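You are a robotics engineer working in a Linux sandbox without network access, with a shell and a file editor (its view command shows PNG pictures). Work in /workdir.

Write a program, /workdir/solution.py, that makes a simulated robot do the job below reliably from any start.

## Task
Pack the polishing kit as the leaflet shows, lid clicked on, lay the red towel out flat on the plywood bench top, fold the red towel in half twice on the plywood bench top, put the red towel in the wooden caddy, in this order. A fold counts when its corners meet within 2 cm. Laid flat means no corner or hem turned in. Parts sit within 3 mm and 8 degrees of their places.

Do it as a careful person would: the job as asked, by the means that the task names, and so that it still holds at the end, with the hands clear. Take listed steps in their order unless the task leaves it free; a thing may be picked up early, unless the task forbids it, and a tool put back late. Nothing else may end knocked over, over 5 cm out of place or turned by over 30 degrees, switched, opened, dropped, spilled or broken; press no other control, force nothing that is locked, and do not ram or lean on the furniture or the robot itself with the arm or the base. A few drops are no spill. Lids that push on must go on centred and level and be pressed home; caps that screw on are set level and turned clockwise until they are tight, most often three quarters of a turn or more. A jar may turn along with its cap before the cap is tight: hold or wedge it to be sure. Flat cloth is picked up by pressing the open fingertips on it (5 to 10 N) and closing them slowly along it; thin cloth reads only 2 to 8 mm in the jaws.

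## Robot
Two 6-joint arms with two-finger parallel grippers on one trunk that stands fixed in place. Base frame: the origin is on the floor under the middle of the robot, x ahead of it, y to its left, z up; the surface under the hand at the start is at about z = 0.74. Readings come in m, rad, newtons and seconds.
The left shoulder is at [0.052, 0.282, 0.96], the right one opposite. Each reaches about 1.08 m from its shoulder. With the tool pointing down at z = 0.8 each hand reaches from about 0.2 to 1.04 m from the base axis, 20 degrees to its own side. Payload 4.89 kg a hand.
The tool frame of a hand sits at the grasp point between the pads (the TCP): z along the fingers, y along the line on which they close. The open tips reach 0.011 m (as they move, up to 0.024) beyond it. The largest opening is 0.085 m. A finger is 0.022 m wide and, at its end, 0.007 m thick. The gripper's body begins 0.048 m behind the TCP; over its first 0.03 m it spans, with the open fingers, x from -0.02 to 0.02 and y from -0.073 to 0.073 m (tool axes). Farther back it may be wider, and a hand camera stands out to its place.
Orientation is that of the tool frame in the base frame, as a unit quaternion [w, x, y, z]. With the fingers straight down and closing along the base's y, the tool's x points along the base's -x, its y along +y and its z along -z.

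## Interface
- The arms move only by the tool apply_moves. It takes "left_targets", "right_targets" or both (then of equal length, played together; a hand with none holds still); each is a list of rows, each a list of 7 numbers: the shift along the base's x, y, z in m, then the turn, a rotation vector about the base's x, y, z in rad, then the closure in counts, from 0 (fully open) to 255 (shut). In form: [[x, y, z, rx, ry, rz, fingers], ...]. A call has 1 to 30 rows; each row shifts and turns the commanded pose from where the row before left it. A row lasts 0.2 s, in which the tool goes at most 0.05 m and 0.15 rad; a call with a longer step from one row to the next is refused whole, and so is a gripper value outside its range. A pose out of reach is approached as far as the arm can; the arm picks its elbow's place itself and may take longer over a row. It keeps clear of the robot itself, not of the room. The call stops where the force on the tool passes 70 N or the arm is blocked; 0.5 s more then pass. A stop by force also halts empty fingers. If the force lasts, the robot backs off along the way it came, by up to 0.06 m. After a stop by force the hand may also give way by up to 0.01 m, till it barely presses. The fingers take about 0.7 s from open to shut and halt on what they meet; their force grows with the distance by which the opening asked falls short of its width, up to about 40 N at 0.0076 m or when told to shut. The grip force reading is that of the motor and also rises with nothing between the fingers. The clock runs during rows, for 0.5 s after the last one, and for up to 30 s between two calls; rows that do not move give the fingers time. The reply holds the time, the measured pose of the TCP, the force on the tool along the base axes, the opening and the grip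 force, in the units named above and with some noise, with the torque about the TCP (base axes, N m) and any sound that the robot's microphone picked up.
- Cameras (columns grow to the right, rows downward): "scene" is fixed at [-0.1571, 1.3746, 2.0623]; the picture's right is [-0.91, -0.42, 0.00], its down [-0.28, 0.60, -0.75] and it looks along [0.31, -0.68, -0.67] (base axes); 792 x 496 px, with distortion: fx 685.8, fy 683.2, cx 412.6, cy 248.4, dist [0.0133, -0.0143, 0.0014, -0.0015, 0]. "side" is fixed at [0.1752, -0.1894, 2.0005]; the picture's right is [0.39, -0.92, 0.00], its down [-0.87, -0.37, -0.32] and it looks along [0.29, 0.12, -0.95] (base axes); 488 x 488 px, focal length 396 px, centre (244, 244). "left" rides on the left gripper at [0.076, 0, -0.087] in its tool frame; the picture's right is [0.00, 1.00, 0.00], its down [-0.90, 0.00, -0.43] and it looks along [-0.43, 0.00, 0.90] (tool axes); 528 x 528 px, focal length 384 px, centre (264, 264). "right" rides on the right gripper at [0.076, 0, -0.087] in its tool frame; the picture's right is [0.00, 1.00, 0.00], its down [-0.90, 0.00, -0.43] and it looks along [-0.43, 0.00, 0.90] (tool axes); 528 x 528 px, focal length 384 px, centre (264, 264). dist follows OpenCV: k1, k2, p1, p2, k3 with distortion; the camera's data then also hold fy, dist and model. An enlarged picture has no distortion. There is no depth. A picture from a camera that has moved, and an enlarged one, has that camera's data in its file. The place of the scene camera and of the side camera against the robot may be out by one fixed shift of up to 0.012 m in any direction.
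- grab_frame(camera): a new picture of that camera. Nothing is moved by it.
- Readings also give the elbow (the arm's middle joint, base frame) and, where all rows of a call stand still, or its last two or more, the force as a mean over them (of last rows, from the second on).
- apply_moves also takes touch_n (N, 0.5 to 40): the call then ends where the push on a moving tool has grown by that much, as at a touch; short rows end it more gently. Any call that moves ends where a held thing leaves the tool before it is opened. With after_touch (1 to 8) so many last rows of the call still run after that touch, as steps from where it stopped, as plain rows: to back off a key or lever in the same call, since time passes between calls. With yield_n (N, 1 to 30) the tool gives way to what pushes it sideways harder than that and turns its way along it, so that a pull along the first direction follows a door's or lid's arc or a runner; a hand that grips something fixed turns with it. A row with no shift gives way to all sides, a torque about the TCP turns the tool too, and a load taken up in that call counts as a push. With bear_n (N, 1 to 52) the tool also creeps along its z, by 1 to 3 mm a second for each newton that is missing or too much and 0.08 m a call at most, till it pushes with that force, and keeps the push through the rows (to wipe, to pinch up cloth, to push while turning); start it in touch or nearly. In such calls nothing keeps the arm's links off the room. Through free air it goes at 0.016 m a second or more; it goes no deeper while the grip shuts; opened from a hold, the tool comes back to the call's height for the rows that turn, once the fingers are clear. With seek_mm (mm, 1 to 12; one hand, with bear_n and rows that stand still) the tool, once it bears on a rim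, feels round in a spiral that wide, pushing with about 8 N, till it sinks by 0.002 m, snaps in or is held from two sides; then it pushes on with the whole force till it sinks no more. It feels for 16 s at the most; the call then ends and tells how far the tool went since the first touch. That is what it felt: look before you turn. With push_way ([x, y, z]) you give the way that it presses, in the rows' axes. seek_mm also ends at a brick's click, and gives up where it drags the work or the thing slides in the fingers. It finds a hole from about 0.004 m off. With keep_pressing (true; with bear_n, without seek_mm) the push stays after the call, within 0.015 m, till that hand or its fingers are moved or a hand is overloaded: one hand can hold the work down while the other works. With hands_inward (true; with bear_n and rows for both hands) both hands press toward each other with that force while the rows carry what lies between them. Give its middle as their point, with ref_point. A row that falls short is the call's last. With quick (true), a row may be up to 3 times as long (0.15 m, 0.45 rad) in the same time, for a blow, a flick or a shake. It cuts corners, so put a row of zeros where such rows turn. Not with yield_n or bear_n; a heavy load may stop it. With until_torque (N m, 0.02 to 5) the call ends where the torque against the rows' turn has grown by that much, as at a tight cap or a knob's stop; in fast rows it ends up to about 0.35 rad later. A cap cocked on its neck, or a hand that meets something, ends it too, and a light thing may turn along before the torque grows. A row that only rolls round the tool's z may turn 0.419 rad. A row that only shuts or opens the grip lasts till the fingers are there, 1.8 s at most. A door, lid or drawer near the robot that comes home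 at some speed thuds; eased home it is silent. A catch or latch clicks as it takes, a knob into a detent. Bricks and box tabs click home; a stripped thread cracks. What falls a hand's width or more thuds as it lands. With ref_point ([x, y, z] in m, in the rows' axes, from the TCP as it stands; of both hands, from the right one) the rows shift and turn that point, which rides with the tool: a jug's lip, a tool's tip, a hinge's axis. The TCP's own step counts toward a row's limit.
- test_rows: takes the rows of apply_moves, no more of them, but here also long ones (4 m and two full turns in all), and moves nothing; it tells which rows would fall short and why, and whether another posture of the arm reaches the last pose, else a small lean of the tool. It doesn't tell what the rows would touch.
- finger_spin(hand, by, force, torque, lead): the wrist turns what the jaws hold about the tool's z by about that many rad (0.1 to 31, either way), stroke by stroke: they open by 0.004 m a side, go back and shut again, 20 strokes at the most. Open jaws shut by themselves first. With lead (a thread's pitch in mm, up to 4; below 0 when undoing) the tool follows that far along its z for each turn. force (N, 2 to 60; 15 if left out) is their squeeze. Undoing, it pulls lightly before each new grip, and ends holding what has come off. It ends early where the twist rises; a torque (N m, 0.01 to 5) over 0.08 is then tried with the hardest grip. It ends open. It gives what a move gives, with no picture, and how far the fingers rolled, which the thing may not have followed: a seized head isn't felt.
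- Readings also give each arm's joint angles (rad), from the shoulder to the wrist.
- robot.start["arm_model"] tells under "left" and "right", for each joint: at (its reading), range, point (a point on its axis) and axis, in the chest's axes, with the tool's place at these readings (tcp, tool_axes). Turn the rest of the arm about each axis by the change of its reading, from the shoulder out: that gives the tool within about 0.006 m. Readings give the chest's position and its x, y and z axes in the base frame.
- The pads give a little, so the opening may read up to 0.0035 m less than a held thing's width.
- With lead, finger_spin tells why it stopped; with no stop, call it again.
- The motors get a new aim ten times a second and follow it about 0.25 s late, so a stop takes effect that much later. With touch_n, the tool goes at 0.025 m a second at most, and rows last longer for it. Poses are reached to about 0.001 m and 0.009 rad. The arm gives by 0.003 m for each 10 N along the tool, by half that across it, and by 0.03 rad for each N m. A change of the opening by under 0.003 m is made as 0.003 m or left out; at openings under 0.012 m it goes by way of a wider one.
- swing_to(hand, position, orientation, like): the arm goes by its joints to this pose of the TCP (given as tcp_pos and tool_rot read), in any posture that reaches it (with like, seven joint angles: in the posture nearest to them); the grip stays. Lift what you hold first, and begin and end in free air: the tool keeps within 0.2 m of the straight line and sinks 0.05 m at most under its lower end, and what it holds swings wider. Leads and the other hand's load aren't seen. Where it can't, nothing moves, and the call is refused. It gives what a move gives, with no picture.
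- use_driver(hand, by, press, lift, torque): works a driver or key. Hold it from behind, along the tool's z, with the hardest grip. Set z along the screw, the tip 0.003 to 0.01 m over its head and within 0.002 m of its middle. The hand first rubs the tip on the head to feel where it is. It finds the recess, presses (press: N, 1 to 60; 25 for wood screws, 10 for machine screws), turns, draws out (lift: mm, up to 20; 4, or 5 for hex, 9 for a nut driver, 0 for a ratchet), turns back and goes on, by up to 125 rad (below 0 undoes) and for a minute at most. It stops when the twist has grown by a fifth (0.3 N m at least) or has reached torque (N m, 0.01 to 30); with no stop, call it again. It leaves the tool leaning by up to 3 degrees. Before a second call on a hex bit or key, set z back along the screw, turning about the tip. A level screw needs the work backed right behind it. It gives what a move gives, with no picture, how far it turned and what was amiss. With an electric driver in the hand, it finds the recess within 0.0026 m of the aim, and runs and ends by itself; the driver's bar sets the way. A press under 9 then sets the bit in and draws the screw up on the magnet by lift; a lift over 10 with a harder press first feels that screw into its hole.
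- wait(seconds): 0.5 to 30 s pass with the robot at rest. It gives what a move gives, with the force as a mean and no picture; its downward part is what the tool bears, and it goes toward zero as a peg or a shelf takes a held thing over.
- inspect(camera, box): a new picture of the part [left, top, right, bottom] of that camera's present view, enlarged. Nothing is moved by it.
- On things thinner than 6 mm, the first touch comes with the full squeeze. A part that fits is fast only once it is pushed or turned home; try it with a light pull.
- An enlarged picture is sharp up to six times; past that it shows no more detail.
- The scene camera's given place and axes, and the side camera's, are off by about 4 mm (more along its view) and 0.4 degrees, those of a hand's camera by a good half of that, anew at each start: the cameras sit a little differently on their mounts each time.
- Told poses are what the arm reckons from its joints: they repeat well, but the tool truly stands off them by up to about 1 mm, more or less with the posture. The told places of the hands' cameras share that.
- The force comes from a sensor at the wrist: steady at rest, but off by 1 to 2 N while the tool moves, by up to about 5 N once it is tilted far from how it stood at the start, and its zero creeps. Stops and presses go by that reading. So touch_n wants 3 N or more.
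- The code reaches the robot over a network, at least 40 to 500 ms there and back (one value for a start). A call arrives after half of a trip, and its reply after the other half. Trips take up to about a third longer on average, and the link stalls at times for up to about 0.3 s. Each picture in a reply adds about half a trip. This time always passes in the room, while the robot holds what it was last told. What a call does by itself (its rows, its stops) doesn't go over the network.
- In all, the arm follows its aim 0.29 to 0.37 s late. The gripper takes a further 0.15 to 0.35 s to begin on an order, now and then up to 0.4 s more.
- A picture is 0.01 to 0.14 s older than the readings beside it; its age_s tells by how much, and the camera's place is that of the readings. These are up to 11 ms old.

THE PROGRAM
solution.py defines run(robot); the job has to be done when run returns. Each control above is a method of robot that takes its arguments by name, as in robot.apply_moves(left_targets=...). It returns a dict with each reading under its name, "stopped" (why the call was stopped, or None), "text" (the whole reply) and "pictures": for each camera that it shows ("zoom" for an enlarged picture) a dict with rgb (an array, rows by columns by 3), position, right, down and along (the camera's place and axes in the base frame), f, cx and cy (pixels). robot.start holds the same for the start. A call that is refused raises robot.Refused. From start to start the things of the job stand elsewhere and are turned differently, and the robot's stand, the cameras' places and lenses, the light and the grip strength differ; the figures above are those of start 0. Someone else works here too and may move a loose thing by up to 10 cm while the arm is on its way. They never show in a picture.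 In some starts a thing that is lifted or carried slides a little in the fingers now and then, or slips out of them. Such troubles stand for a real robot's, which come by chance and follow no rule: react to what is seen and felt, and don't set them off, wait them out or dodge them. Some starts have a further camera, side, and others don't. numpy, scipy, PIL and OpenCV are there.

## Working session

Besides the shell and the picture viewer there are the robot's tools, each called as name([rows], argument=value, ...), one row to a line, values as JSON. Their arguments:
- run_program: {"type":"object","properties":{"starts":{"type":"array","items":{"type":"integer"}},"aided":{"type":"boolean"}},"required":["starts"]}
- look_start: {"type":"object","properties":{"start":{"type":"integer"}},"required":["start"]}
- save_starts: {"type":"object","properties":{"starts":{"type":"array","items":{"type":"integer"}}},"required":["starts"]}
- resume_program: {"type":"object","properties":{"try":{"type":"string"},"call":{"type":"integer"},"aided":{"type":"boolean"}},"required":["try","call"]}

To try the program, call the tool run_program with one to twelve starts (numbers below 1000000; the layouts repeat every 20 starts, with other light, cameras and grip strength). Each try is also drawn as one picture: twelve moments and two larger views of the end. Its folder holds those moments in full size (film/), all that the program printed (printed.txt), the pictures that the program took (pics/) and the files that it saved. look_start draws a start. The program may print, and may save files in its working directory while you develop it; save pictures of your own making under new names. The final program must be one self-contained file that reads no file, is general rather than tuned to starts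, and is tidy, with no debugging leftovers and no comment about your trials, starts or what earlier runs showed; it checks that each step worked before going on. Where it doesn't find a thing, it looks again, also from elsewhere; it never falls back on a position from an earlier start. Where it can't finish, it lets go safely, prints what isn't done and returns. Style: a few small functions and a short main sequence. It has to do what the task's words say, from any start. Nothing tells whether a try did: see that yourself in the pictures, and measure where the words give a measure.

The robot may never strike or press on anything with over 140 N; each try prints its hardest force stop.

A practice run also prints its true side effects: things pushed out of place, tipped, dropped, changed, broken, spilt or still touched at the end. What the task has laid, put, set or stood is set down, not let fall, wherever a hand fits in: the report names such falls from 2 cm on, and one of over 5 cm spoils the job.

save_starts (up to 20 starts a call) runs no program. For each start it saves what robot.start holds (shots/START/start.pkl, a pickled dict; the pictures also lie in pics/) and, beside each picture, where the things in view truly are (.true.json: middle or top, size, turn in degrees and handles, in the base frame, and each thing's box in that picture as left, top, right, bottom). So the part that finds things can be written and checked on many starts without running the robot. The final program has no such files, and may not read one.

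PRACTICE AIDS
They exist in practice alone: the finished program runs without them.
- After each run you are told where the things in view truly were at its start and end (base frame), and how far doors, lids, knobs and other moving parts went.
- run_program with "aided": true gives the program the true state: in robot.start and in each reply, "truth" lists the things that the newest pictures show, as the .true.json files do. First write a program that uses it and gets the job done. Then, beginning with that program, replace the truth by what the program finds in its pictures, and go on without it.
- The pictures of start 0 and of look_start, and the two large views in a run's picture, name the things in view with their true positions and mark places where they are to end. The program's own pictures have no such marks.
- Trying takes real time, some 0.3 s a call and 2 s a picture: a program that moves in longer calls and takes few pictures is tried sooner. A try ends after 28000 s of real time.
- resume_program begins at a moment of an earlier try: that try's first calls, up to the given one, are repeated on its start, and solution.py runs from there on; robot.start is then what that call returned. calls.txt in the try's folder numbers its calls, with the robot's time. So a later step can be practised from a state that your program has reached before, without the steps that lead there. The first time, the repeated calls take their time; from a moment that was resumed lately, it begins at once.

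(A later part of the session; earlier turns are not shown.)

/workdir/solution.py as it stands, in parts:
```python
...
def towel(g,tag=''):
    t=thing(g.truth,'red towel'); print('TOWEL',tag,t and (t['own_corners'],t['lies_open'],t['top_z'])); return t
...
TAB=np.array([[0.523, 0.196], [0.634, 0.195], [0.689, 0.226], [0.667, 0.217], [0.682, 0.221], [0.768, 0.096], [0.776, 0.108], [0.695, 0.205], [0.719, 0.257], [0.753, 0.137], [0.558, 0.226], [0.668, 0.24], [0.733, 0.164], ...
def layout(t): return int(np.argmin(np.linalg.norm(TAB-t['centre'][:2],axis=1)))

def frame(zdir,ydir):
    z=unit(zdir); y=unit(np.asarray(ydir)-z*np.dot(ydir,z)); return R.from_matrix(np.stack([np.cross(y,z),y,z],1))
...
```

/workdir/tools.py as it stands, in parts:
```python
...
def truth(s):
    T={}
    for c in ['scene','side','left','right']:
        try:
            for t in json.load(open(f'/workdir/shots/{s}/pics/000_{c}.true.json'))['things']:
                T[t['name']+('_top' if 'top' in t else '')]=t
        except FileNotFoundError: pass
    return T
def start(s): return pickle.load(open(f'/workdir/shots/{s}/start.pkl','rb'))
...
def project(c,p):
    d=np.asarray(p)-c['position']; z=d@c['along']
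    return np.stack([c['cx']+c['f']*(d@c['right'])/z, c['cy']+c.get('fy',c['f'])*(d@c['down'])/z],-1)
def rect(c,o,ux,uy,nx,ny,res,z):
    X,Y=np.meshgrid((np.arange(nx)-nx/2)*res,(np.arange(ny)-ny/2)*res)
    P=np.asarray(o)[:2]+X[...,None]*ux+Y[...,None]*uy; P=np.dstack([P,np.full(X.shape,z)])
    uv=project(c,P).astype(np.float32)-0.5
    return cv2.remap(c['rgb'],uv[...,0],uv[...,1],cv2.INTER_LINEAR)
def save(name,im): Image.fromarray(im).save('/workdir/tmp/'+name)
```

View /workdir/tmp/r.png

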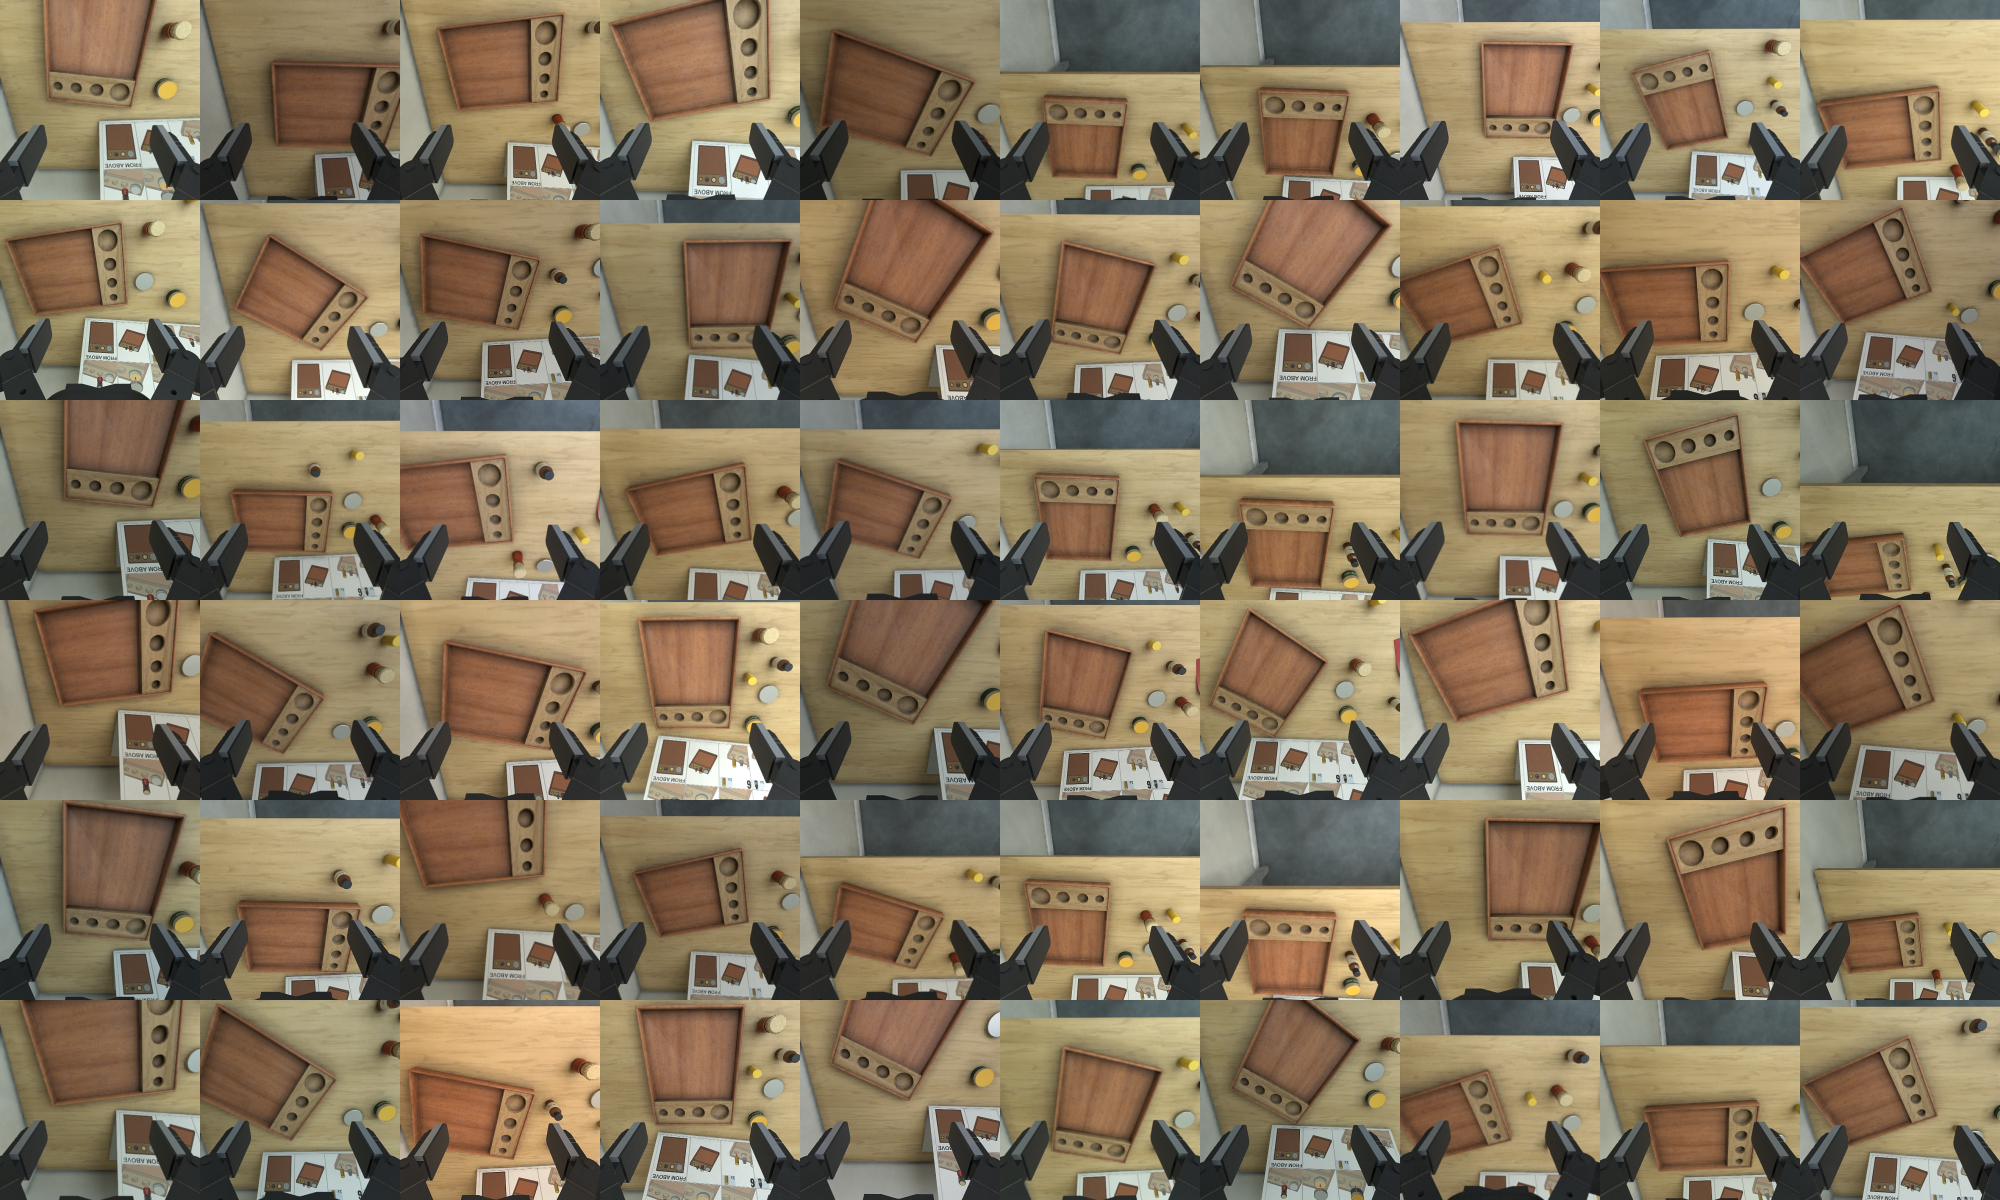

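```bash
cd /workdir; python3 - <<'EOF'
from tools import *
# wall: floor line in shot 5 / 29
ims=[]
for s in (5,29):
    c=start(s)['pictures']['right']; b=truth(s)['plywood bench top_top']
    im=rect(c,[0.5,-0.7],np.array([0,1.]),np.array([1.,0]),400,300,0.001,0.0)
    e=int(200+(b['top'][1]-0.595+0.7)*1000); cv2.line(im,(e,0),(e,300),(255,0,0),1)
    for k in range(1,4): cv2.line(im,(e-50*k,0),(e-50*k,20),(255,0,0),1)
    ims.append(im)
# leaflet: draw the truth box and guess
c=start(3)['pictures']['side']; t=truth(3)['leaflet']; a=np.radians(t['yaw']); ux=np.array([np.cos(a),np.sin(a),0]); uy=np.array([-ux[1],ux[0],0])
im=cv2.resize(c['rgb'],None,fx=2,fy=2)
for dy in np.arange(-0.0965,0.1,0.0965/2):
  for z in (0.74,1.005):
    p=np.array([*t['centre'][:2],z])-0.21*ux+dy*uy; u,v=project(c,p)*2; cv2.circle(im,(int(u),int(v)),3,(255,0,255),-1)
ims.append(im[100:500,0:400][::1][:400])
H=max(i.shape[0] for i in ims)
save('r.png',np.hstack([np.pad(i,((0,H-i.shape[0]),(0,0),(0,0))) for i in ims]))
# colour statistics
rows={}
for s in range(60):
    T=truth(s); d=start(s)
    for cam in ('left','right'):
        c=d['pictures'][cam]; im=cv2.GaussianBlur(c['rgb'],(0,0),1.2).astype(float)
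        def col(p):
            u,v=project(c,p)
            return im[int(v),int(u)] if 3<u<524 and 3<v<310 else None
        b=T['plywood bench top_top']['top']
        pts=[col([x,y,0.74]) for x in np.arange(b[0]-0.32,b[0]+0.1,0.01) for y in np.arange(b[1]-0.57,b[1]+0.57,0.01)]
        pts=np.array([p for p in pts if p is not None]); 
        L=np.log(pts+1); k=(L[:,0]-L[:,1]<0.33)&(L[:,1]-L[:,2]>0.1)
        ref=np.median(pts[k],0); rows.setdefault('bench abs',[]).append(np.log(ref+1)); 
        rows.setdefault('bench spread',[]).extend((L[k]-np.log(ref+1))[::20])
        def add(n,p):
            x=col(p)
            if x is not None: rows.setdefault(n,[]).append(np.log(x+1)-np.log(ref+1))
        for n in ['wax tin','tin lid','round waxing brush','phial of polish','carnauba stick']:
            if n in T:
                add(n+' top',[*T[n]['centre'][:2],T[n]['foot_top_z'][1]])
                v=c['position'][:2]-T[n]['centre'][:2]; dist=np.linalg.norm(v); v/=dist
                if dist>0.14:
                    for z in {'wax tin':[0.01],'round waxing brush':[0.012,0.055],'phial of polish':[0.02],'carnauba stick':[0.02]}.get(n,[]):
                        add(f'{n} side {z}',[*(T[n]['centre'][:2]+v*T[n]['size'][0]*0.47),0.74+z])
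        add('tray',T['wooden caddy_top']['top']); t=T['wooden caddy']; a=np.radians(t['yaw']); uy=np.array([-np.sin(a),np.cos(a)])
        add('block',[*(t['centre'][:2]+0.088*uy),0.767]); add('socket2',[*(t['centre'][:2]+0.112*uy+0.0415*np.array([uy[1],-uy[0]])),0.767])
        oc=np.array(T['red towel']['own_corners']); add('towel',oc[1]*0.85+oc[3]*0.15); add('towel',oc[1]*0.15+oc[3]*0.85)
for n,L in rows.items():
    L=np.array(L); F=np.c_[L[:,0]-L[:,1],L[:,1]-L[:,2],L[:,1]]
    print(f'{n:32s} n={len(L):4d}',*[f'{nm}:'+str(np.percentile(F[:,i],[2,50,98]).round(2)) for i,nm in enumerate(['r-g','g-b','g'])])
EOF
```

```text
bench abs                        n= 120 r-g:[0.04 0.12 0.23] g-b:[0.24 0.31 0.38] g:[4.61 5.05 5.34]
bench spread                     n=5282 r-g:[-0.13 -0.    0.19] g-b:[-0.1  -0.01  0.08] g:[-0.6   0.    0.28]
towel                            n=  79 r-g:[0.63 0.74 0.78] g-b:[-0.29 -0.25 -0.22] g:[-1.04 -0.94 -0.76]
wax tin top                      n=  15 r-g:[-0.03  0.08  0.11] g-b:[0.5  0.57 0.64] g:[0.01 0.25 0.44]
wax tin side 0.01                n=  30 r-g:[-0.54 -0.31 -0.16] g-b:[-0.04  0.07  0.16] g:[-1.29 -0.89 -0.41]
round waxing brush top           n=  24 r-g:[-0.15 -0.06 -0.04] g-b:[-0.12 -0.08 -0.04] g:[0.08 0.22 0.46]
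round waxing brush side 0.012    n=  41 r-g:[0.15 0.59 0.75] g-b:[0.05 0.24 0.38] g:[-1.57 -1.23 -0.82]
round waxing brush side 0.055    n=  29 r-g:[-0.08  0.01  0.34] g-b:[-0.04  0.04  0.27] g:[-1.22 -0.4  -0.02]
tray                             n=  45 r-g:[0.05 0.21 0.25] g-b:[-0.08 -0.01  0.05] g:[-0.54 -0.29 -0.01]
block                            n=  41 r-g:[-0.13  0.02  0.06] g-b:[-0.07 -0.01  0.07] g:[-0.31 -0.05  0.3 ]
socket2                          n=  29 r-g:[-0.13  0.    0.02] g-b:[-0.18 -0.12 -0.05] g:[-0.76 -0.58 -0.42]
phial of polish side 0.02        n=  33 r-g:[-0.1  -0.06  0.23] g-b:[-0.18 -0.11  0.28] g:[-1.28 -0.17  0.09]
carnauba stick side 0.02         n=  41 r-g:[0.03 0.08 0.13] g-b:[0.57 0.78 0.83] g:[-0.59 -0.27 -0.07]
tin lid top                      n=  31 r-g:[-0.25 -0.16 -0.13] g-b:[-0.31 -0.26 -0.19] g:[-0.22  0.14  0.39]
phial of polish top              n=  20 r-g:[-0.25 -0.19 -0.07] g-b:[-0.41 -0.36 -0.2 ] g:[-1.18 -0.89 -0.43]
carnauba stick top               n=  26 r-g:[-0.08 -0.    0.02] g-b:[0.38 0.54 0.67] g:[0.05 0.24 0.47]
```

View /workdir/tmp/r.png

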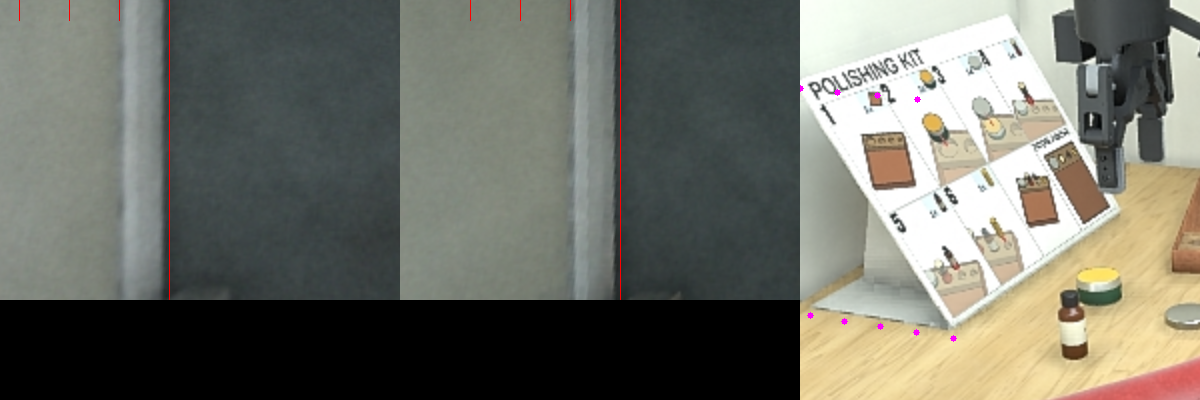

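```bash
cd /workdir
mkdir -p src; cat > src/a_motion.py <<'EOF'
"""Pack the polishing kit, spread the red towel, fold it twice and lay it in the caddy.

A pose is [x, y, z, yaw, pitch, roll] of a TCP in the base frame; at zero angles the fingers point
down and close along y. Lengths are in metres, angles in radians.
"""
from dataclasses import dataclass, field
from itertools import product

import cv2
import numpy as np
from scipy import ndimage
from scipy.optimize import least_squares
from scipy.spatial.transform import Rotation

LEFT, RIGHT = HANDS = ("left", "right")
SIDE = {LEFT: 1, RIGHT: -1}
DOWN = Rotation.from_quat([0, 1, 0, 0])
UP = np.array([0.0, 0.0, 1.0])
BENCH = 0.74
OPEN = 0.085
LENS = np.array([0.076, 0.0, -0.087])       # hand camera, in the tool frame
PARKED = {LEFT: (0.36, 0.46, 1.05, 0, 0, 0), RIGHT: (0.40, -0.30, 1.05, 0, 0, 0)}


class Trouble(Exception):
    """A step did not work."""


# ---------------------------------------------------------------- geometry

def unit(v):
    return np.asarray(v, float) / np.linalg.norm(v)


def across(v):
    """The level vector a quarter turn to the left of v."""
    return np.array([-v[1], v[0]])


def heading(angle):
    return np.array([np.cos(angle), np.sin(angle)])


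def bearing(v):
    return np.arctan2(v[1], v[0])


def at(xy, height=0.0):
    """The point at this height over the bench."""
    return np.array([xy[0], xy[1], BENCH + height])


def attitude(angles):
    return Rotation.from_euler("ZYX", angles) * DOWN


def posed(point, offset, angles):
    """The pose that brings a point of the tool frame (offset) to a point of the base frame."""
    return np.r_[point - attitude(angles).apply(np.array(offset, float)), angles]


def shifted(pose, shift):
    return np.r_[pose[:3] + shift, pose[3:]]


def tip_reach(width):
    """How far the fingertips stand beyond the TCP at this opening."""
    return np.sqrt(0.0575 ** 2 - (width / 2 - 0.0055) ** 2) - 0.033


def wrist_of(hand, pose):
    """Spare reach of the arm at this pose, and the centres of its wrist housings."""
    along = attitude(pose[3:]).apply(UP)
    shoulder = np.array([0.06, 0.42 * SIDE[hand], 0.96])
    third = pose[:3] - 0.242 * along
    span = third - shoulder
    swing = bearing(span) + SIDE[hand] * np.arcsin(min(1, 0.134 / np.hypot(*span[:2])))
    normal = np.r_[across(heading(swing)), 0]
    back = -unit(np.cross(along, normal))
    second = third + 0.1 * back
    first = second + 0.134 * SIDE[hand] * normal
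    housings = [third, second + 0.02 * back, first + 0.015 * SIDE[hand] * normal]
    return 0.817 - np.linalg.norm(first - shoulder), np.array(housings)


# ---------------------------------------------------------------- motion

class Arms:
    """Moves the hands along waypoints, always starting from where they are measured to be."""

    def __init__(self, robot):
        self.robot = robot
        self.now = robot.start
        self.asked = {hand: OPEN if self.width(hand) > 0.08 else 0.0 for hand in HANDS}

    def pose(self, hand):
        turn = Rotation.from_quat(np.roll(self.now[hand + "_tool_rot"], -1))
        return np.r_[self.now[hand + "_tcp_pos"], (turn * DOWN.inv()).as_euler("ZYX")]

    def width(self, hand):
        return self.now[hand + "_grip_width"]

    def force(self, hand):
        return np.array(self.now[hand + "_force"])

    def send(self, steps, widths, **options):
        """Play steps and openings for each hand; tell whether all of them ran."""
        rows = {hand + "_targets": np.c_[steps[hand], 255 * (1 - np.array(widths[hand]) / OPEN)].tolist()
                for hand in steps}
        for first in range(0, len(next(iter(rows.values()))), 30):
            chunk = {name: part[first:first + 30] for name, part in rows.items()}
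            self.now = self.robot.apply_moves(**chunk, **options)
            if self.now["stopped"]:
                return False
        return True

    def move(self, paths, step=0.04, width=None, rest=0, **options):
        """Lead the hands together through their waypoints, at most `step` a row."""
        tracks = {hand: [self.pose(hand)] for hand in paths}
        for goals in zip(*paths.values()):
            legs = [np.array(goal, float) - tracks[hand][-1] for hand, goal in zip(paths, goals)]
            count = 1 + int(max(max(np.linalg.norm(leg[:3]) / step,
                                    np.abs(leg[3:]).sum() / min(0.14, 6 * step + 0.02)) for leg in legs))
            for hand, leg in zip(paths, legs):
                tracks[hand] += list(tracks[hand][-1] + np.outer(np.arange(1, count + 1) / count, leg))
        steps, widths = {}, {}
        for hand, track in tracks.items():
            track = np.array(track + track[-1:] * rest)
            turns = attitude(track[:, 3:])
            steps[hand] = np.c_[np.diff(track[:, :3], axis=0), (turns[1:] * turns[:-1].inv()).as_rotvec()]
            if width is not None:
                self.asked[hand] = width
            widths[hand] = [self.asked[hand]] * len(steps[hand])
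        return self.send(steps, widths, **options)

    def go(self, hand, *waypoints, **options):
        return self.move({hand: waypoints}, **options)

    def settle(self, hand, pose):
        """Correct the last fraction of a millimetre; tell whether the pose is reached."""
        for _ in range(3):
            if np.linalg.norm(self.pose(hand)[:3] - pose[:3]) < 0.0003:
                break
            self.go(hand, pose, step=0.01, rest=1)
        return np.linalg.norm(self.pose(hand)[:3] - pose[:3]) < 0.001

    def jaws(self, hands, width, rows=1, **options):
        """Change the opening evenly over some rows while the hands stand still."""
        widths = {hand: np.linspace(self.asked[hand], width, rows + 1)[1:] for hand in hands}
        self.asked.update(dict.fromkeys(hands, width))
        return self.send({hand: np.zeros((rows, 6)) for hand in hands}, widths, **options)

    def raise_by(self, hands, height, **options):
        return self.move({hand: [shifted(self.pose(hand), height * UP)] for hand in hands}, **options)

    def travel(self, goals, over=0.12, **options):
        """Rise until the TCPs are `over` the bench, cross, and come down to the goals."""
        paths = {}
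        for hand, goal in goals.items():
            ends = [self.pose(hand), np.array(goal, float)]
            paths[hand] = [shifted(end, max(0, BENCH + over - end[2]) * UP) for end in ends] + ends[1:]
        return self.move(paths, **options)


# ---------------------------------------------------------------- keeping clear

@dataclass
class Room:
    """What has been seen of the surroundings."""
    front: float = 0.3                      # x of the bench's near edge
    wall: float = -0.58                     # y of the bench's right edge, where the wall begins
    leaflet: float = 0.8                    # x of the leaflet's foot
    caddy: np.ndarray = None                # x, y, yaw
    things: dict = field(default_factory=dict)   # name: (x, y, radius, top)

    def gaps(self, points, ignore=()):
        """For each point, its distance from the nearest obstacle."""
        x, y, z = points.T
        gaps = [y - self.wall, 0.8 * (self.leaflet - x) + 0.58 * (z - BENCH)]
        for name, (cx, cy, radius, top) in self.things.items():
            if name not in ignore:
                gaps.append(np.maximum(np.hypot(x - cx, y - cy) - radius, z - BENCH - top))
        if self.caddy is not None and "caddy" not in ignore:
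            beyond = np.abs(to_caddy(self.caddy, points[:, :2])) - CADDY_HALF
            gaps.append(np.maximum(beyond.max(axis=1), z - BENCH - CADDY_TOP))
        return np.min(gaps, axis=0)

    def clearance(self, hand, pose, width, ignore=()):
        """The least room left to hand and wrist at this pose; spare reach counts as room too."""
        half, tip = width / 2, tip_reach(width)
        balls = [(x, s * y, z, r) for s in (-1, 1) for x, y, z, r in [
            (-0.008, half + 0.004, tip - 0.004, 0.004), (0.008, half + 0.004, tip - 0.004, 0.004),
            (0, half + 0.004, tip - 0.022, 0.011), (0, half + 0.012, tip - 0.045, 0.016),
            (0, 0.05, -0.065, 0.024)]]
        balls = np.array(balls + [(0, 0, -0.07, 0.025), (0, 0, -0.12, 0.045), (0.085, 0, -0.1, 0.03)])
        spare, housings = wrist_of(hand, pose)
        fingers = self.gaps(pose[:3] + attitude(pose[3:]).apply(balls[:, :3]), ignore) - balls[:, 3]
        return min(spare - 0.005, fingers.min(), self.gaps(housings, ignore).min() - 0.06)

    def best_pose(self, hand, options, width, ignore=(), enough=0.02):
        """Of (pose, cost) options, the cheapest one that leaves room; and its worth."""
        worths = [min(self.clearance(hand, pose, width, ignore), enough) - cost for pose, cost in options]
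        return options[int(np.argmax(worths))][0], max(worths)


CADDY_HALF = np.array([0.118, 0.155])
CADDY_TOP = 0.030
BLOCK_TOP = 0.027


def to_caddy(caddy, xy):
    along = heading(caddy[2])
    return (xy - caddy[:2]) @ np.c_[along, across(along)]


def from_caddy(caddy, xy):
    along = heading(caddy[2])
    return caddy[:2] + np.asarray(xy) @ np.array([along, across(along)])


EOF
cat > devlib.py <<'EOF'
import pickle
np.set_printoptions(precision=4, suppress=True, linewidth=150)
def thing(truth,name,key='centre'):
    truth=truth['things'] if isinstance(truth,dict) else truth
    return next((t for t in truth if t['name']==name and key in t),None)
EOF
python3 - <<'EOF'
from tools import *
tab=[truth(s)['red towel']['centre'][:2] for s in range(20)]
open('devlib.py','a').write(f"TAB=np.array({tab})\ndef layout(t): return int(np.argmin(np.linalg.norm(TAB-t['centre'][:2],axis=1)))\n")
EOF
cat > exp.py <<'EOF'
def project(c,p):
    d=np.asarray(p)-c['position']; z=d@c['along']
    return np.stack([c['cx']+c['f']*(d@c['right'])/z, c['cy']+c.get('fy',c['f'])*(d@c['down'])/z],-1)
def run(robot):
    arms=Arms(robot); T=robot.start['truth']; b=thing(T,'plywood bench top','top')['top']
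    room=Room(front=b[0]-0.34,wall=b[1]-0.595,leaflet=b[0]+0.1)
    c=thing(T,'wooden caddy'); room.caddy=np.array([*c['centre'][:2],np.radians(c['yaw'])])
    log={}
    def shot(tag,p=None,half=90):
        k=robot.grab_frame(camera='right')['pictures']['right']; log[tag]=k
        if p is not None:
            u,v=project(k,p); log[tag+'_z']=robot.inspect(camera='right',box=[int(x) for x in (max(0,u-half),max(0,v-half),u+half,v+half)])['pictures']['zoom']
    if layout(thing(T,'red towel'))==14:
        k=robot.start['pictures']['side']
        for n in ['wax tin','tin lid','round waxing brush','phial of polish','carnauba stick']:
            u,v=project(k,thing(T,n)['centre']); log['side '+n]=robot.inspect(camera='side',box=[int(x) for x in (u-30,v-30,u+30,v+30)])['pictures']['zoom']
    arms.move({LEFT:[PARKED[LEFT]],RIGHT:[(0.48,-0.3,1.2,0,0,0)]},rest=1); shot('o0')
    arms.go(RIGHT,(room.front+0.15,-0.3,1.2,0,0,0),rest=1); shot('o1')
    arms.go(RIGHT,(room.front+0.1,0.0,1.17,0,-0.05,0),rest=1); shot('o2')
    LOOK=(0.04,0,0.12)
    def look(tag,p,yaw):
        o=[(posed(p,LOOK,(y,t,0)),0.03*abs(t)+0.003*abs(y-yaw)) for y in np.arange(-2.2,2.21,0.2) for t in np.arange(-0.6,0.61,0.1)]
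        pose,w=room.best_pose(RIGHT,o,OPEN)
        arms.go(RIGHT,pose,rest=2); e=np.abs(arms.pose(RIGHT)-pose).max()
        if e>0.01 or arms.now['stopped']: print(tag,pose,w,e,arms.now['stopped'])
        shot(tag,p)
    for n in ['wax tin','tin lid','round waxing brush','phial of polish','carnauba stick']:
        t=thing(T,n)
        if t is None: continue
        for i,y in enumerate([-1.6,0,1.6] if n=='wax tin' else [0.]): look(f'{n} {i}',np.array([*t['centre'][:2],t['foot_top_z'][1]]),y)
    for i,x in enumerate([-.0765,-.0135,.0415,.0895]): look(f'socket {i}',at(from_caddy(room.caddy,[x,0.112]),BLOCK_TOP),0.)
    pickle.dump(log,open('log.pkl','wb'))
EOF
cat src/a_motion.py devlib.py exp.py > solution.py
```

```text
(no output)
```

run_program(starts=[14,9,7,24,52,36,5,43], aided=true)

```text
start 14: the program ran to its end; ended at 55 s after 44 calls; force stops 0; side effects: none; picture: runs/011_start14/film.png
truly, at the start (base frame, m): wooden caddy middle [0.575, -0.339, 0.755], turned -116.0 degrees; wax tin middle [0.695, -0.104, 0.755], turned 71.0 degrees; round waxing brush middle [0.612, 0.009, 0.776], turned -165.0 degrees; phial of polish middle [0.433, -0.056, 0.776], turned 111.0 degrees; carnauba stick middle [0.387, 0.111, 0.765], turned 179.0 degrees; tin lid middle [0.568, -0.09, 0.745], turned -49.0 degrees; red towel middle [0.577, 0.262, 0.744], its own corners [[0.532, 0.242, 0.742], [0.403, 0.112, 0.741], [0.586, 0.303, 0.742], [0.761, 0.402, 0.741]], 68% lying open; plywood bench top top [0.69, 0.015, 0.74], turned -90.0 degrees; wooden caddy top [0.542, -0.323, 0.745], turned -116.0 degrees
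truly, at the end (base frame, m): wooden caddy middle [0.575, -0.339, 0.755], turned -116.0 degrees; wax tin middle [0.695, -0.104, 0.755], turned 71.0 degrees; round waxing brush middle [0.612, 0.009, 0.776], turned -165.0 degrees; phial of polish middle [0.433, -0.056, 0.776], turned 111.0 degrees; carnauba stick middle [0.387, 0.111, 0.765], turned 179.0 degrees; tin lid middle [0.568, -0.09, 0.745], turned -49.0 degrees; red towel middle [0.577, 0.262, 0.744], its own corners [[0.532, 0.242, 0.742], [0.403, 0.112, 0.741], [0.586, 0.303, 0.742], [0.761, 0.402, 0.741]], 68% lying open; plywood bench top top [0.69, 0.015, 0.74], turned -90.0 degrees; wooden caddy top [0.542, -0.323, 0.745], turned -116.0 degrees; leaflet middle [0.893, -0.034, 0.873], turned -91.0 degrees

start 9: the program ran to its end; ended at 46 s after 39 calls; force stops 0; side effects: none; picture: runs/011_start9/film.png
truly, at the start (base frame, m): wooden caddy middle [0.824, -0.503, 0.755], turned 8.0 degrees; wax tin middle [0.898, -0.139, 0.755], turned 18.0 degrees; round waxing brush middle [0.986, -0.274, 0.776], turned -80.0 degrees; phial of polish middle [0.831, -0.218, 0.776], turned -137.0 degrees; carnauba stick middle [0.74, -0.26, 0.765], turned 18.0 degrees; tin lid middle [0.795, -0.093, 0.745], turned -3.0 degrees; red towel middle [0.753, 0.137, 0.744], its own corners [[0.709, 0.117, 0.742], [0.581, -0.015, 0.741], [0.761, 0.179, 0.742], [0.935, 0.28, 0.741]], 68% lying open; plywood bench top top [0.89, -0.085, 0.74], turned -90.0 degrees; wooden caddy top [0.829, -0.54, 0.745], turned 8.0 degrees
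truly, at the end (base frame, m): wooden caddy middle [0.824, -0.503, 0.755], turned 8.0 degrees; wax tin middle [0.898, -0.139, 0.755], turned 18.0 degrees; round waxing brush middle [0.986, -0.274, 0.776], turned -80.0 degrees; phial of polish middle [0.831, -0.218, 0.776], turned -137.0 degrees; carnauba stick middle [0.74, -0.26, 0.765], turned 18.0 degrees; tin lid middle [0.795, -0.093, 0.745], turned -3.0 degrees; red towel middle [0.753, 0.137, 0.744], its own corners [[0.709, 0.117, 0.742], [0.581, -0.015, 0.741], [0.761, 0.179, 0.742], [0.935, 0.28, 0.741]], 68% lying open; plywood bench top top [0.89, -0.085, 0.74], turned -90.0 degrees; wooden caddy top [0.829, -0.54, 0.745], turned 8.0 degrees; leaflet middle [1.124, -0.261, 0.873], turned -91.0 degrees

start 7: the program ran to its end; ended at 38 s after 39 calls; force stops 0; side effects: none; picture: runs/011_start7/film.png
truly, at the start (base frame, m): wooden caddy middle [0.691, -0.268, 0.755], turned -91.0 degrees; wax tin middle [0.771, -0.011, 0.755], turned 172.0 degrees; round waxing brush middle [0.864, -0.079, 0.776], turned -67.0 degrees; phial of polish middle [0.599, -0.038, 0.776], turned 176.0 degrees; carnauba stick middle [0.666, -0.061, 0.765], turned 42.0 degrees; tin lid middle [0.766, -0.098, 0.745], turned 88.0 degrees; red towel middle [0.695, 0.205, 0.744], its own corners [[0.652, 0.18, 0.742], [0.539, 0.035, 0.741], [0.698, 0.247, 0.742], [0.861, 0.366, 0.741]], 68% lying open; plywood bench top top [0.84, 0.015, 0.74], turned -90.0 degrees; wooden caddy top [0.655, -0.268, 0.745], turned -91.0 degrees
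truly, at the end (base frame, m): wooden caddy middle [0.691, -0.268, 0.755], turned -91.0 degrees; wax tin middle [0.771, -0.011, 0.755], turned 172.0 degrees; round waxing brush middle [0.864, -0.079, 0.776], turned -67.0 degrees; phial of polish middle [0.599, -0.038, 0.776], turned 176.0 degrees; carnauba stick middle [0.666, -0.061, 0.765], turned 42.0 degrees; tin lid middle [0.766, -0.098, 0.745], turned 88.0 degrees; red towel middle [0.695, 0.205, 0.744], its own corners [[0.652, 0.18, 0.742], [0.539, 0.035, 0.741], [0.698, 0.247, 0.742], [0.861, 0.366, 0.741]], 68% lying open; plywood bench top top [0.84, 0.015, 0.74], turned -90.0 degrees; wooden caddy top [0.655, -0.268, 0.745], turned -91.0 degrees; leaflet middle [1.058, -0.077, 0.873], turned -92.0 degrees

start 24: the program ran to its end; ended at 47 s after 39 calls; force stops 0; side effects: none; picture: runs/011_start24/film.png
truly, at the start (base frame, m): wooden caddy middle [0.716, -0.373, 0.755], turned -19.0 degrees; wax tin middle [0.83, 0.025, 0.755], turned 1.0 degrees; round waxing brush middle [0.836, -0.128, 0.776], turned 125.0 degrees; phial of polish middle [0.553, -0.058, 0.776], turned 73.0 degrees; carnauba stick middle [0.531, -0.13, 0.765], turned -7.0 degrees; tin lid middle [0.749, -0.127, 0.745], turned -69.0 degrees; red towel middle [0.682, 0.221, 0.744], its own corners [[0.639, 0.197, 0.742], [0.52, 0.057, 0.741], [0.687, 0.262, 0.742], [0.854, 0.375, 0.741]], 68% lying open; plywood bench top top [0.84, 0.015, 0.74], turned -90.0 degrees; wooden caddy top [0.704, -0.408, 0.745], turned -19.0 degrees
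truly, at the end (base frame, m): wooden caddy middle [0.716, -0.373, 0.755], turned -19.0 degrees; wax tin middle [0.83, 0.025, 0.755], turned 1.0 degrees; round waxing brush middle [0.836, -0.128, 0.776], turned 125.0 degrees; phial of polish middle [0.553, -0.058, 0.776], turned 73.0 degrees; carnauba stick middle [0.531, -0.13, 0.765], turned -7.0 degrees; tin lid middle [0.749, -0.127, 0.745], turned -69.0 degrees; red towel middle [0.682, 0.221, 0.744], its own corners [[0.639, 0.197, 0.742], [0.52, 0.057, 0.741], [0.687, 0.262, 0.742], [0.854, 0.375, 0.741]], 68% lying open; plywood bench top top [0.84, 0.015, 0.74], turned -90.0 degrees; wooden caddy top [0.704, -0.408, 0.745], turned -19.0 degrees; leaflet middle [1.053, -0.139, 0.873], turned -89.0 degrees

start 52: the program ran to its end; ended at 49 s after 39 calls; force stops 0; side effects: none; picture: runs/011_start52/film.png
truly, at the start (base frame, m): wooden caddy middle [0.763, -0.422, 0.755], turned -11.0 degrees; wax tin middle [0.854, -0.156, 0.755], turned 84.0 degrees; round waxing brush middle [0.613, -0.146, 0.776], turned -63.0 degrees; phial of polish middle [0.722, -0.199, 0.776], turned -74.0 degrees; carnauba stick middle [0.787, -0.037, 0.765], turned 78.0 degrees; tin lid middle [0.703, -0.064, 0.745], turned -180.0 degrees; red towel middle [0.733, 0.164, 0.744], its own corners [[0.695, 0.133, 0.742], [0.604, -0.027, 0.741], [0.73, 0.206, 0.742], [0.874, 0.348, 0.741]], 68% lying open; plywood bench top top [0.84, -0.035, 0.74], turned -90.0 degrees; wooden caddy top [0.756, -0.458, 0.745], turned -11.0 degrees
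truly, at the end (base frame, m): wooden caddy middle [0.763, -0.422, 0.755], turned -11.0 degrees; wax tin middle [0.854, -0.156, 0.755], turned 84.0 degrees; round waxing brush middle [0.613, -0.146, 0.776], turned -63.0 degrees; phial of polish middle [0.722, -0.199, 0.776], turned -74.0 degrees; carnauba stick middle [0.787, -0.037, 0.765], turned 78.0 degrees; tin lid middle [0.703, -0.064, 0.745], turned -180.0 degrees; red towel middle [0.733, 0.164, 0.744], its own corners [[0.695, 0.133, 0.742], [0.604, -0.027, 0.741], [0.73, 0.206, 0.742], [0.874, 0.348, 0.741]], 68% lying open; plywood bench top top [0.84, -0.035, 0.74], turned -90.0 degrees; wooden caddy top [0.756, -0.458, 0.745], turned -11.0 degrees; leaflet middle [1.06, -0.202, 0.873], turned -86.0 degrees

start 36: the program ran to its end; ended at 39 s after 39 calls; force stops 0; side effects: none; picture: runs/011_start36/film.png
truly, at the start (base frame, m): wooden caddy middle [0.582, -0.327, 0.755], turned -122.0 degrees; wax tin middle [0.688, -0.065, 0.755], turned -87.0 degrees; round waxing brush middle [0.526, -0.062, 0.776], turned 159.0 degrees; phial of polish middle [0.644, 0.077, 0.776], turned 157.0 degrees; carnauba stick middle [0.375, -0.044, 0.765], turned -132.0 degrees; tin lid middle [0.604, -0.084, 0.745], turned 119.0 degrees; red towel middle [0.553, 0.244, 0.744], its own corners [[0.521, 0.206, 0.742], [0.461, 0.032, 0.741], [0.542, 0.284, 0.742], [0.657, 0.45, 0.741]], 68% lying open; plywood bench top top [0.69, 0.015, 0.74], turned -90.0 degrees; wooden caddy top [0.551, -0.308, 0.745], turned -122.0 degrees
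truly, at the end (base frame, m): wooden caddy middle [0.582, -0.327, 0.755], turned -122.0 degrees; wax tin middle [0.688, -0.065, 0.755], turned -87.0 degrees; round waxing brush middle [0.526, -0.062, 0.776], turned 159.0 degrees; phial of polish middle [0.644, 0.077, 0.776], turned 157.0 degrees; carnauba stick middle [0.375, -0.044, 0.765], turned -132.0 degrees; tin lid middle [0.604, -0.084, 0.745], turned 119.0 degrees; red towel middle [0.553, 0.244, 0.744], its own corners [[0.521, 0.206, 0.742], [0.461, 0.032, 0.741], [0.542, 0.284, 0.742], [0.657, 0.45, 0.741]], 68% lying open; plywood bench top top [0.69, 0.015, 0.74], turned -90.0 degrees; wooden caddy top [0.551, -0.308, 0.745], turned -122.0 degrees; leaflet middle [0.898, -0.194, 0.873], turned -92.0 degrees
socket 1 [ 0.721  -0.3593  0.887   0.4    -0.      0.    ] 0.01879999999999999 0.010878748033448737 None

start 5: the program ran to its end; ended at 38 s after 39 calls; force stops 0; side effects: none; picture: runs/011_start5/film.png
truly, at the start (base frame, m): wooden caddy middle [0.76, -0.482, 0.755], turned 88.0 degrees; wax tin middle [0.897, -0.293, 0.755], turned 105.0 degrees; round waxing brush middle [0.717, -0.243, 0.776], turned -179.0 degrees; phial of polish middle [0.826, -0.1, 0.776], turned -154.0 degrees; carnauba stick middle [0.705, -0.17, 0.765], turned -142.0 degrees; tin lid middle [0.851, -0.202, 0.745], turned -47.0 degrees; red towel middle [0.768, 0.096, 0.744], its own corners [[0.722, 0.077, 0.742], [0.589, -0.05, 0.741], [0.777, 0.136, 0.742], [0.955, 0.231, 0.741]], 68% lying open; plywood bench top top [0.89, -0.135, 0.74], turned -90.0 degrees; wooden caddy top [0.797, -0.483, 0.745], turned 88.0 degrees
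truly, at the end (base frame, m): wooden caddy middle [0.76, -0.482, 0.755], turned 88.0 degrees; wax tin middle [0.897, -0.293, 0.755], turned 105.0 degrees; round waxing brush middle [0.717, -0.243, 0.776], turned -179.0 degrees; phial of polish middle [0.826, -0.1, 0.776], turned -154.0 degrees; carnauba stick middle [0.705, -0.17, 0.765], turned -142.0 degrees; tin lid middle [0.851, -0.202, 0.745], turned -47.0 degrees; red towel middle [0.768, 0.096, 0.744], its own corners [[0.722, 0.077, 0.742], [0.589, -0.05, 0.741], [0.777, 0.136, 0.742], [0.955, 0.231, 0.741]], 68% lying open; plywood bench top top [0.89, -0.135, 0.74], turned -90.0 degrees; wooden caddy top [0.797, -0.483, 0.745], turned 88.0 degrees; leaflet middle [1.088, -0.279, 0.873], turned -89.0 degrees

start 43: the program ran to its end; ended at 49 s after 39 calls; force stops 0; side effects: none; picture: runs/011_start43/film.png
truly, at the start (base frame, m): wooden caddy middle [0.713, -0.333, 0.755], turned 12.0 degrees; wax tin middle [0.852, -0.061, 0.755], turned -25.0 degrees; round waxing brush middle [0.646, -0.088, 0.776], turned -176.0 degrees; phial of polish middle [0.817, 0.087, 0.776], turned -41.0 degrees; carnauba stick middle [0.542, -0.001, 0.765], turned 26.0 degrees; tin lid middle [0.728, -0.029, 0.745], turned 57.0 degrees; red towel middle [0.667, 0.217, 0.744], its own corners [[0.629, 0.185, 0.742], [0.538, 0.026, 0.741], [0.664, 0.259, 0.742], [0.807, 0.401, 0.741]], 68% lying open; plywood bench top top [0.84, 0.015, 0.74], turned -90.0 degrees; wooden caddy top [0.721, -0.369, 0.745], turned 12.0 degrees
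truly, at the end (base frame, m): wooden caddy middle [0.713, -0.333, 0.755], turned 12.0 degrees; wax tin middle [0.852, -0.061, 0.755], turned -25.0 degrees; round waxing brush middle [0.646, -0.088, 0.776], turned -176.0 degrees; phial of polish middle [0.817, 0.087, 0.776], turned -41.0 degrees; carnauba stick middle [0.542, -0.001, 0.765], turned 26.0 degrees; tin lid middle [0.728, -0.029, 0.745], turned 57.0 degrees; red towel middle [0.667, 0.217, 0.744], its own corners [[0.629, 0.185, 0.742], [0.538, 0.026, 0.741], [0.664, 0.259, 0.742], [0.807, 0.401, 0.741]], 68% lying open; plywood bench top top [0.84, 0.015, 0.74], turned -90.0 degrees; wooden caddy top [0.721, -0.369, 0.745], turned 12.0 degrees; leaflet middle [1.055, -0.151, 0.873], turned -94.0 degrees
```

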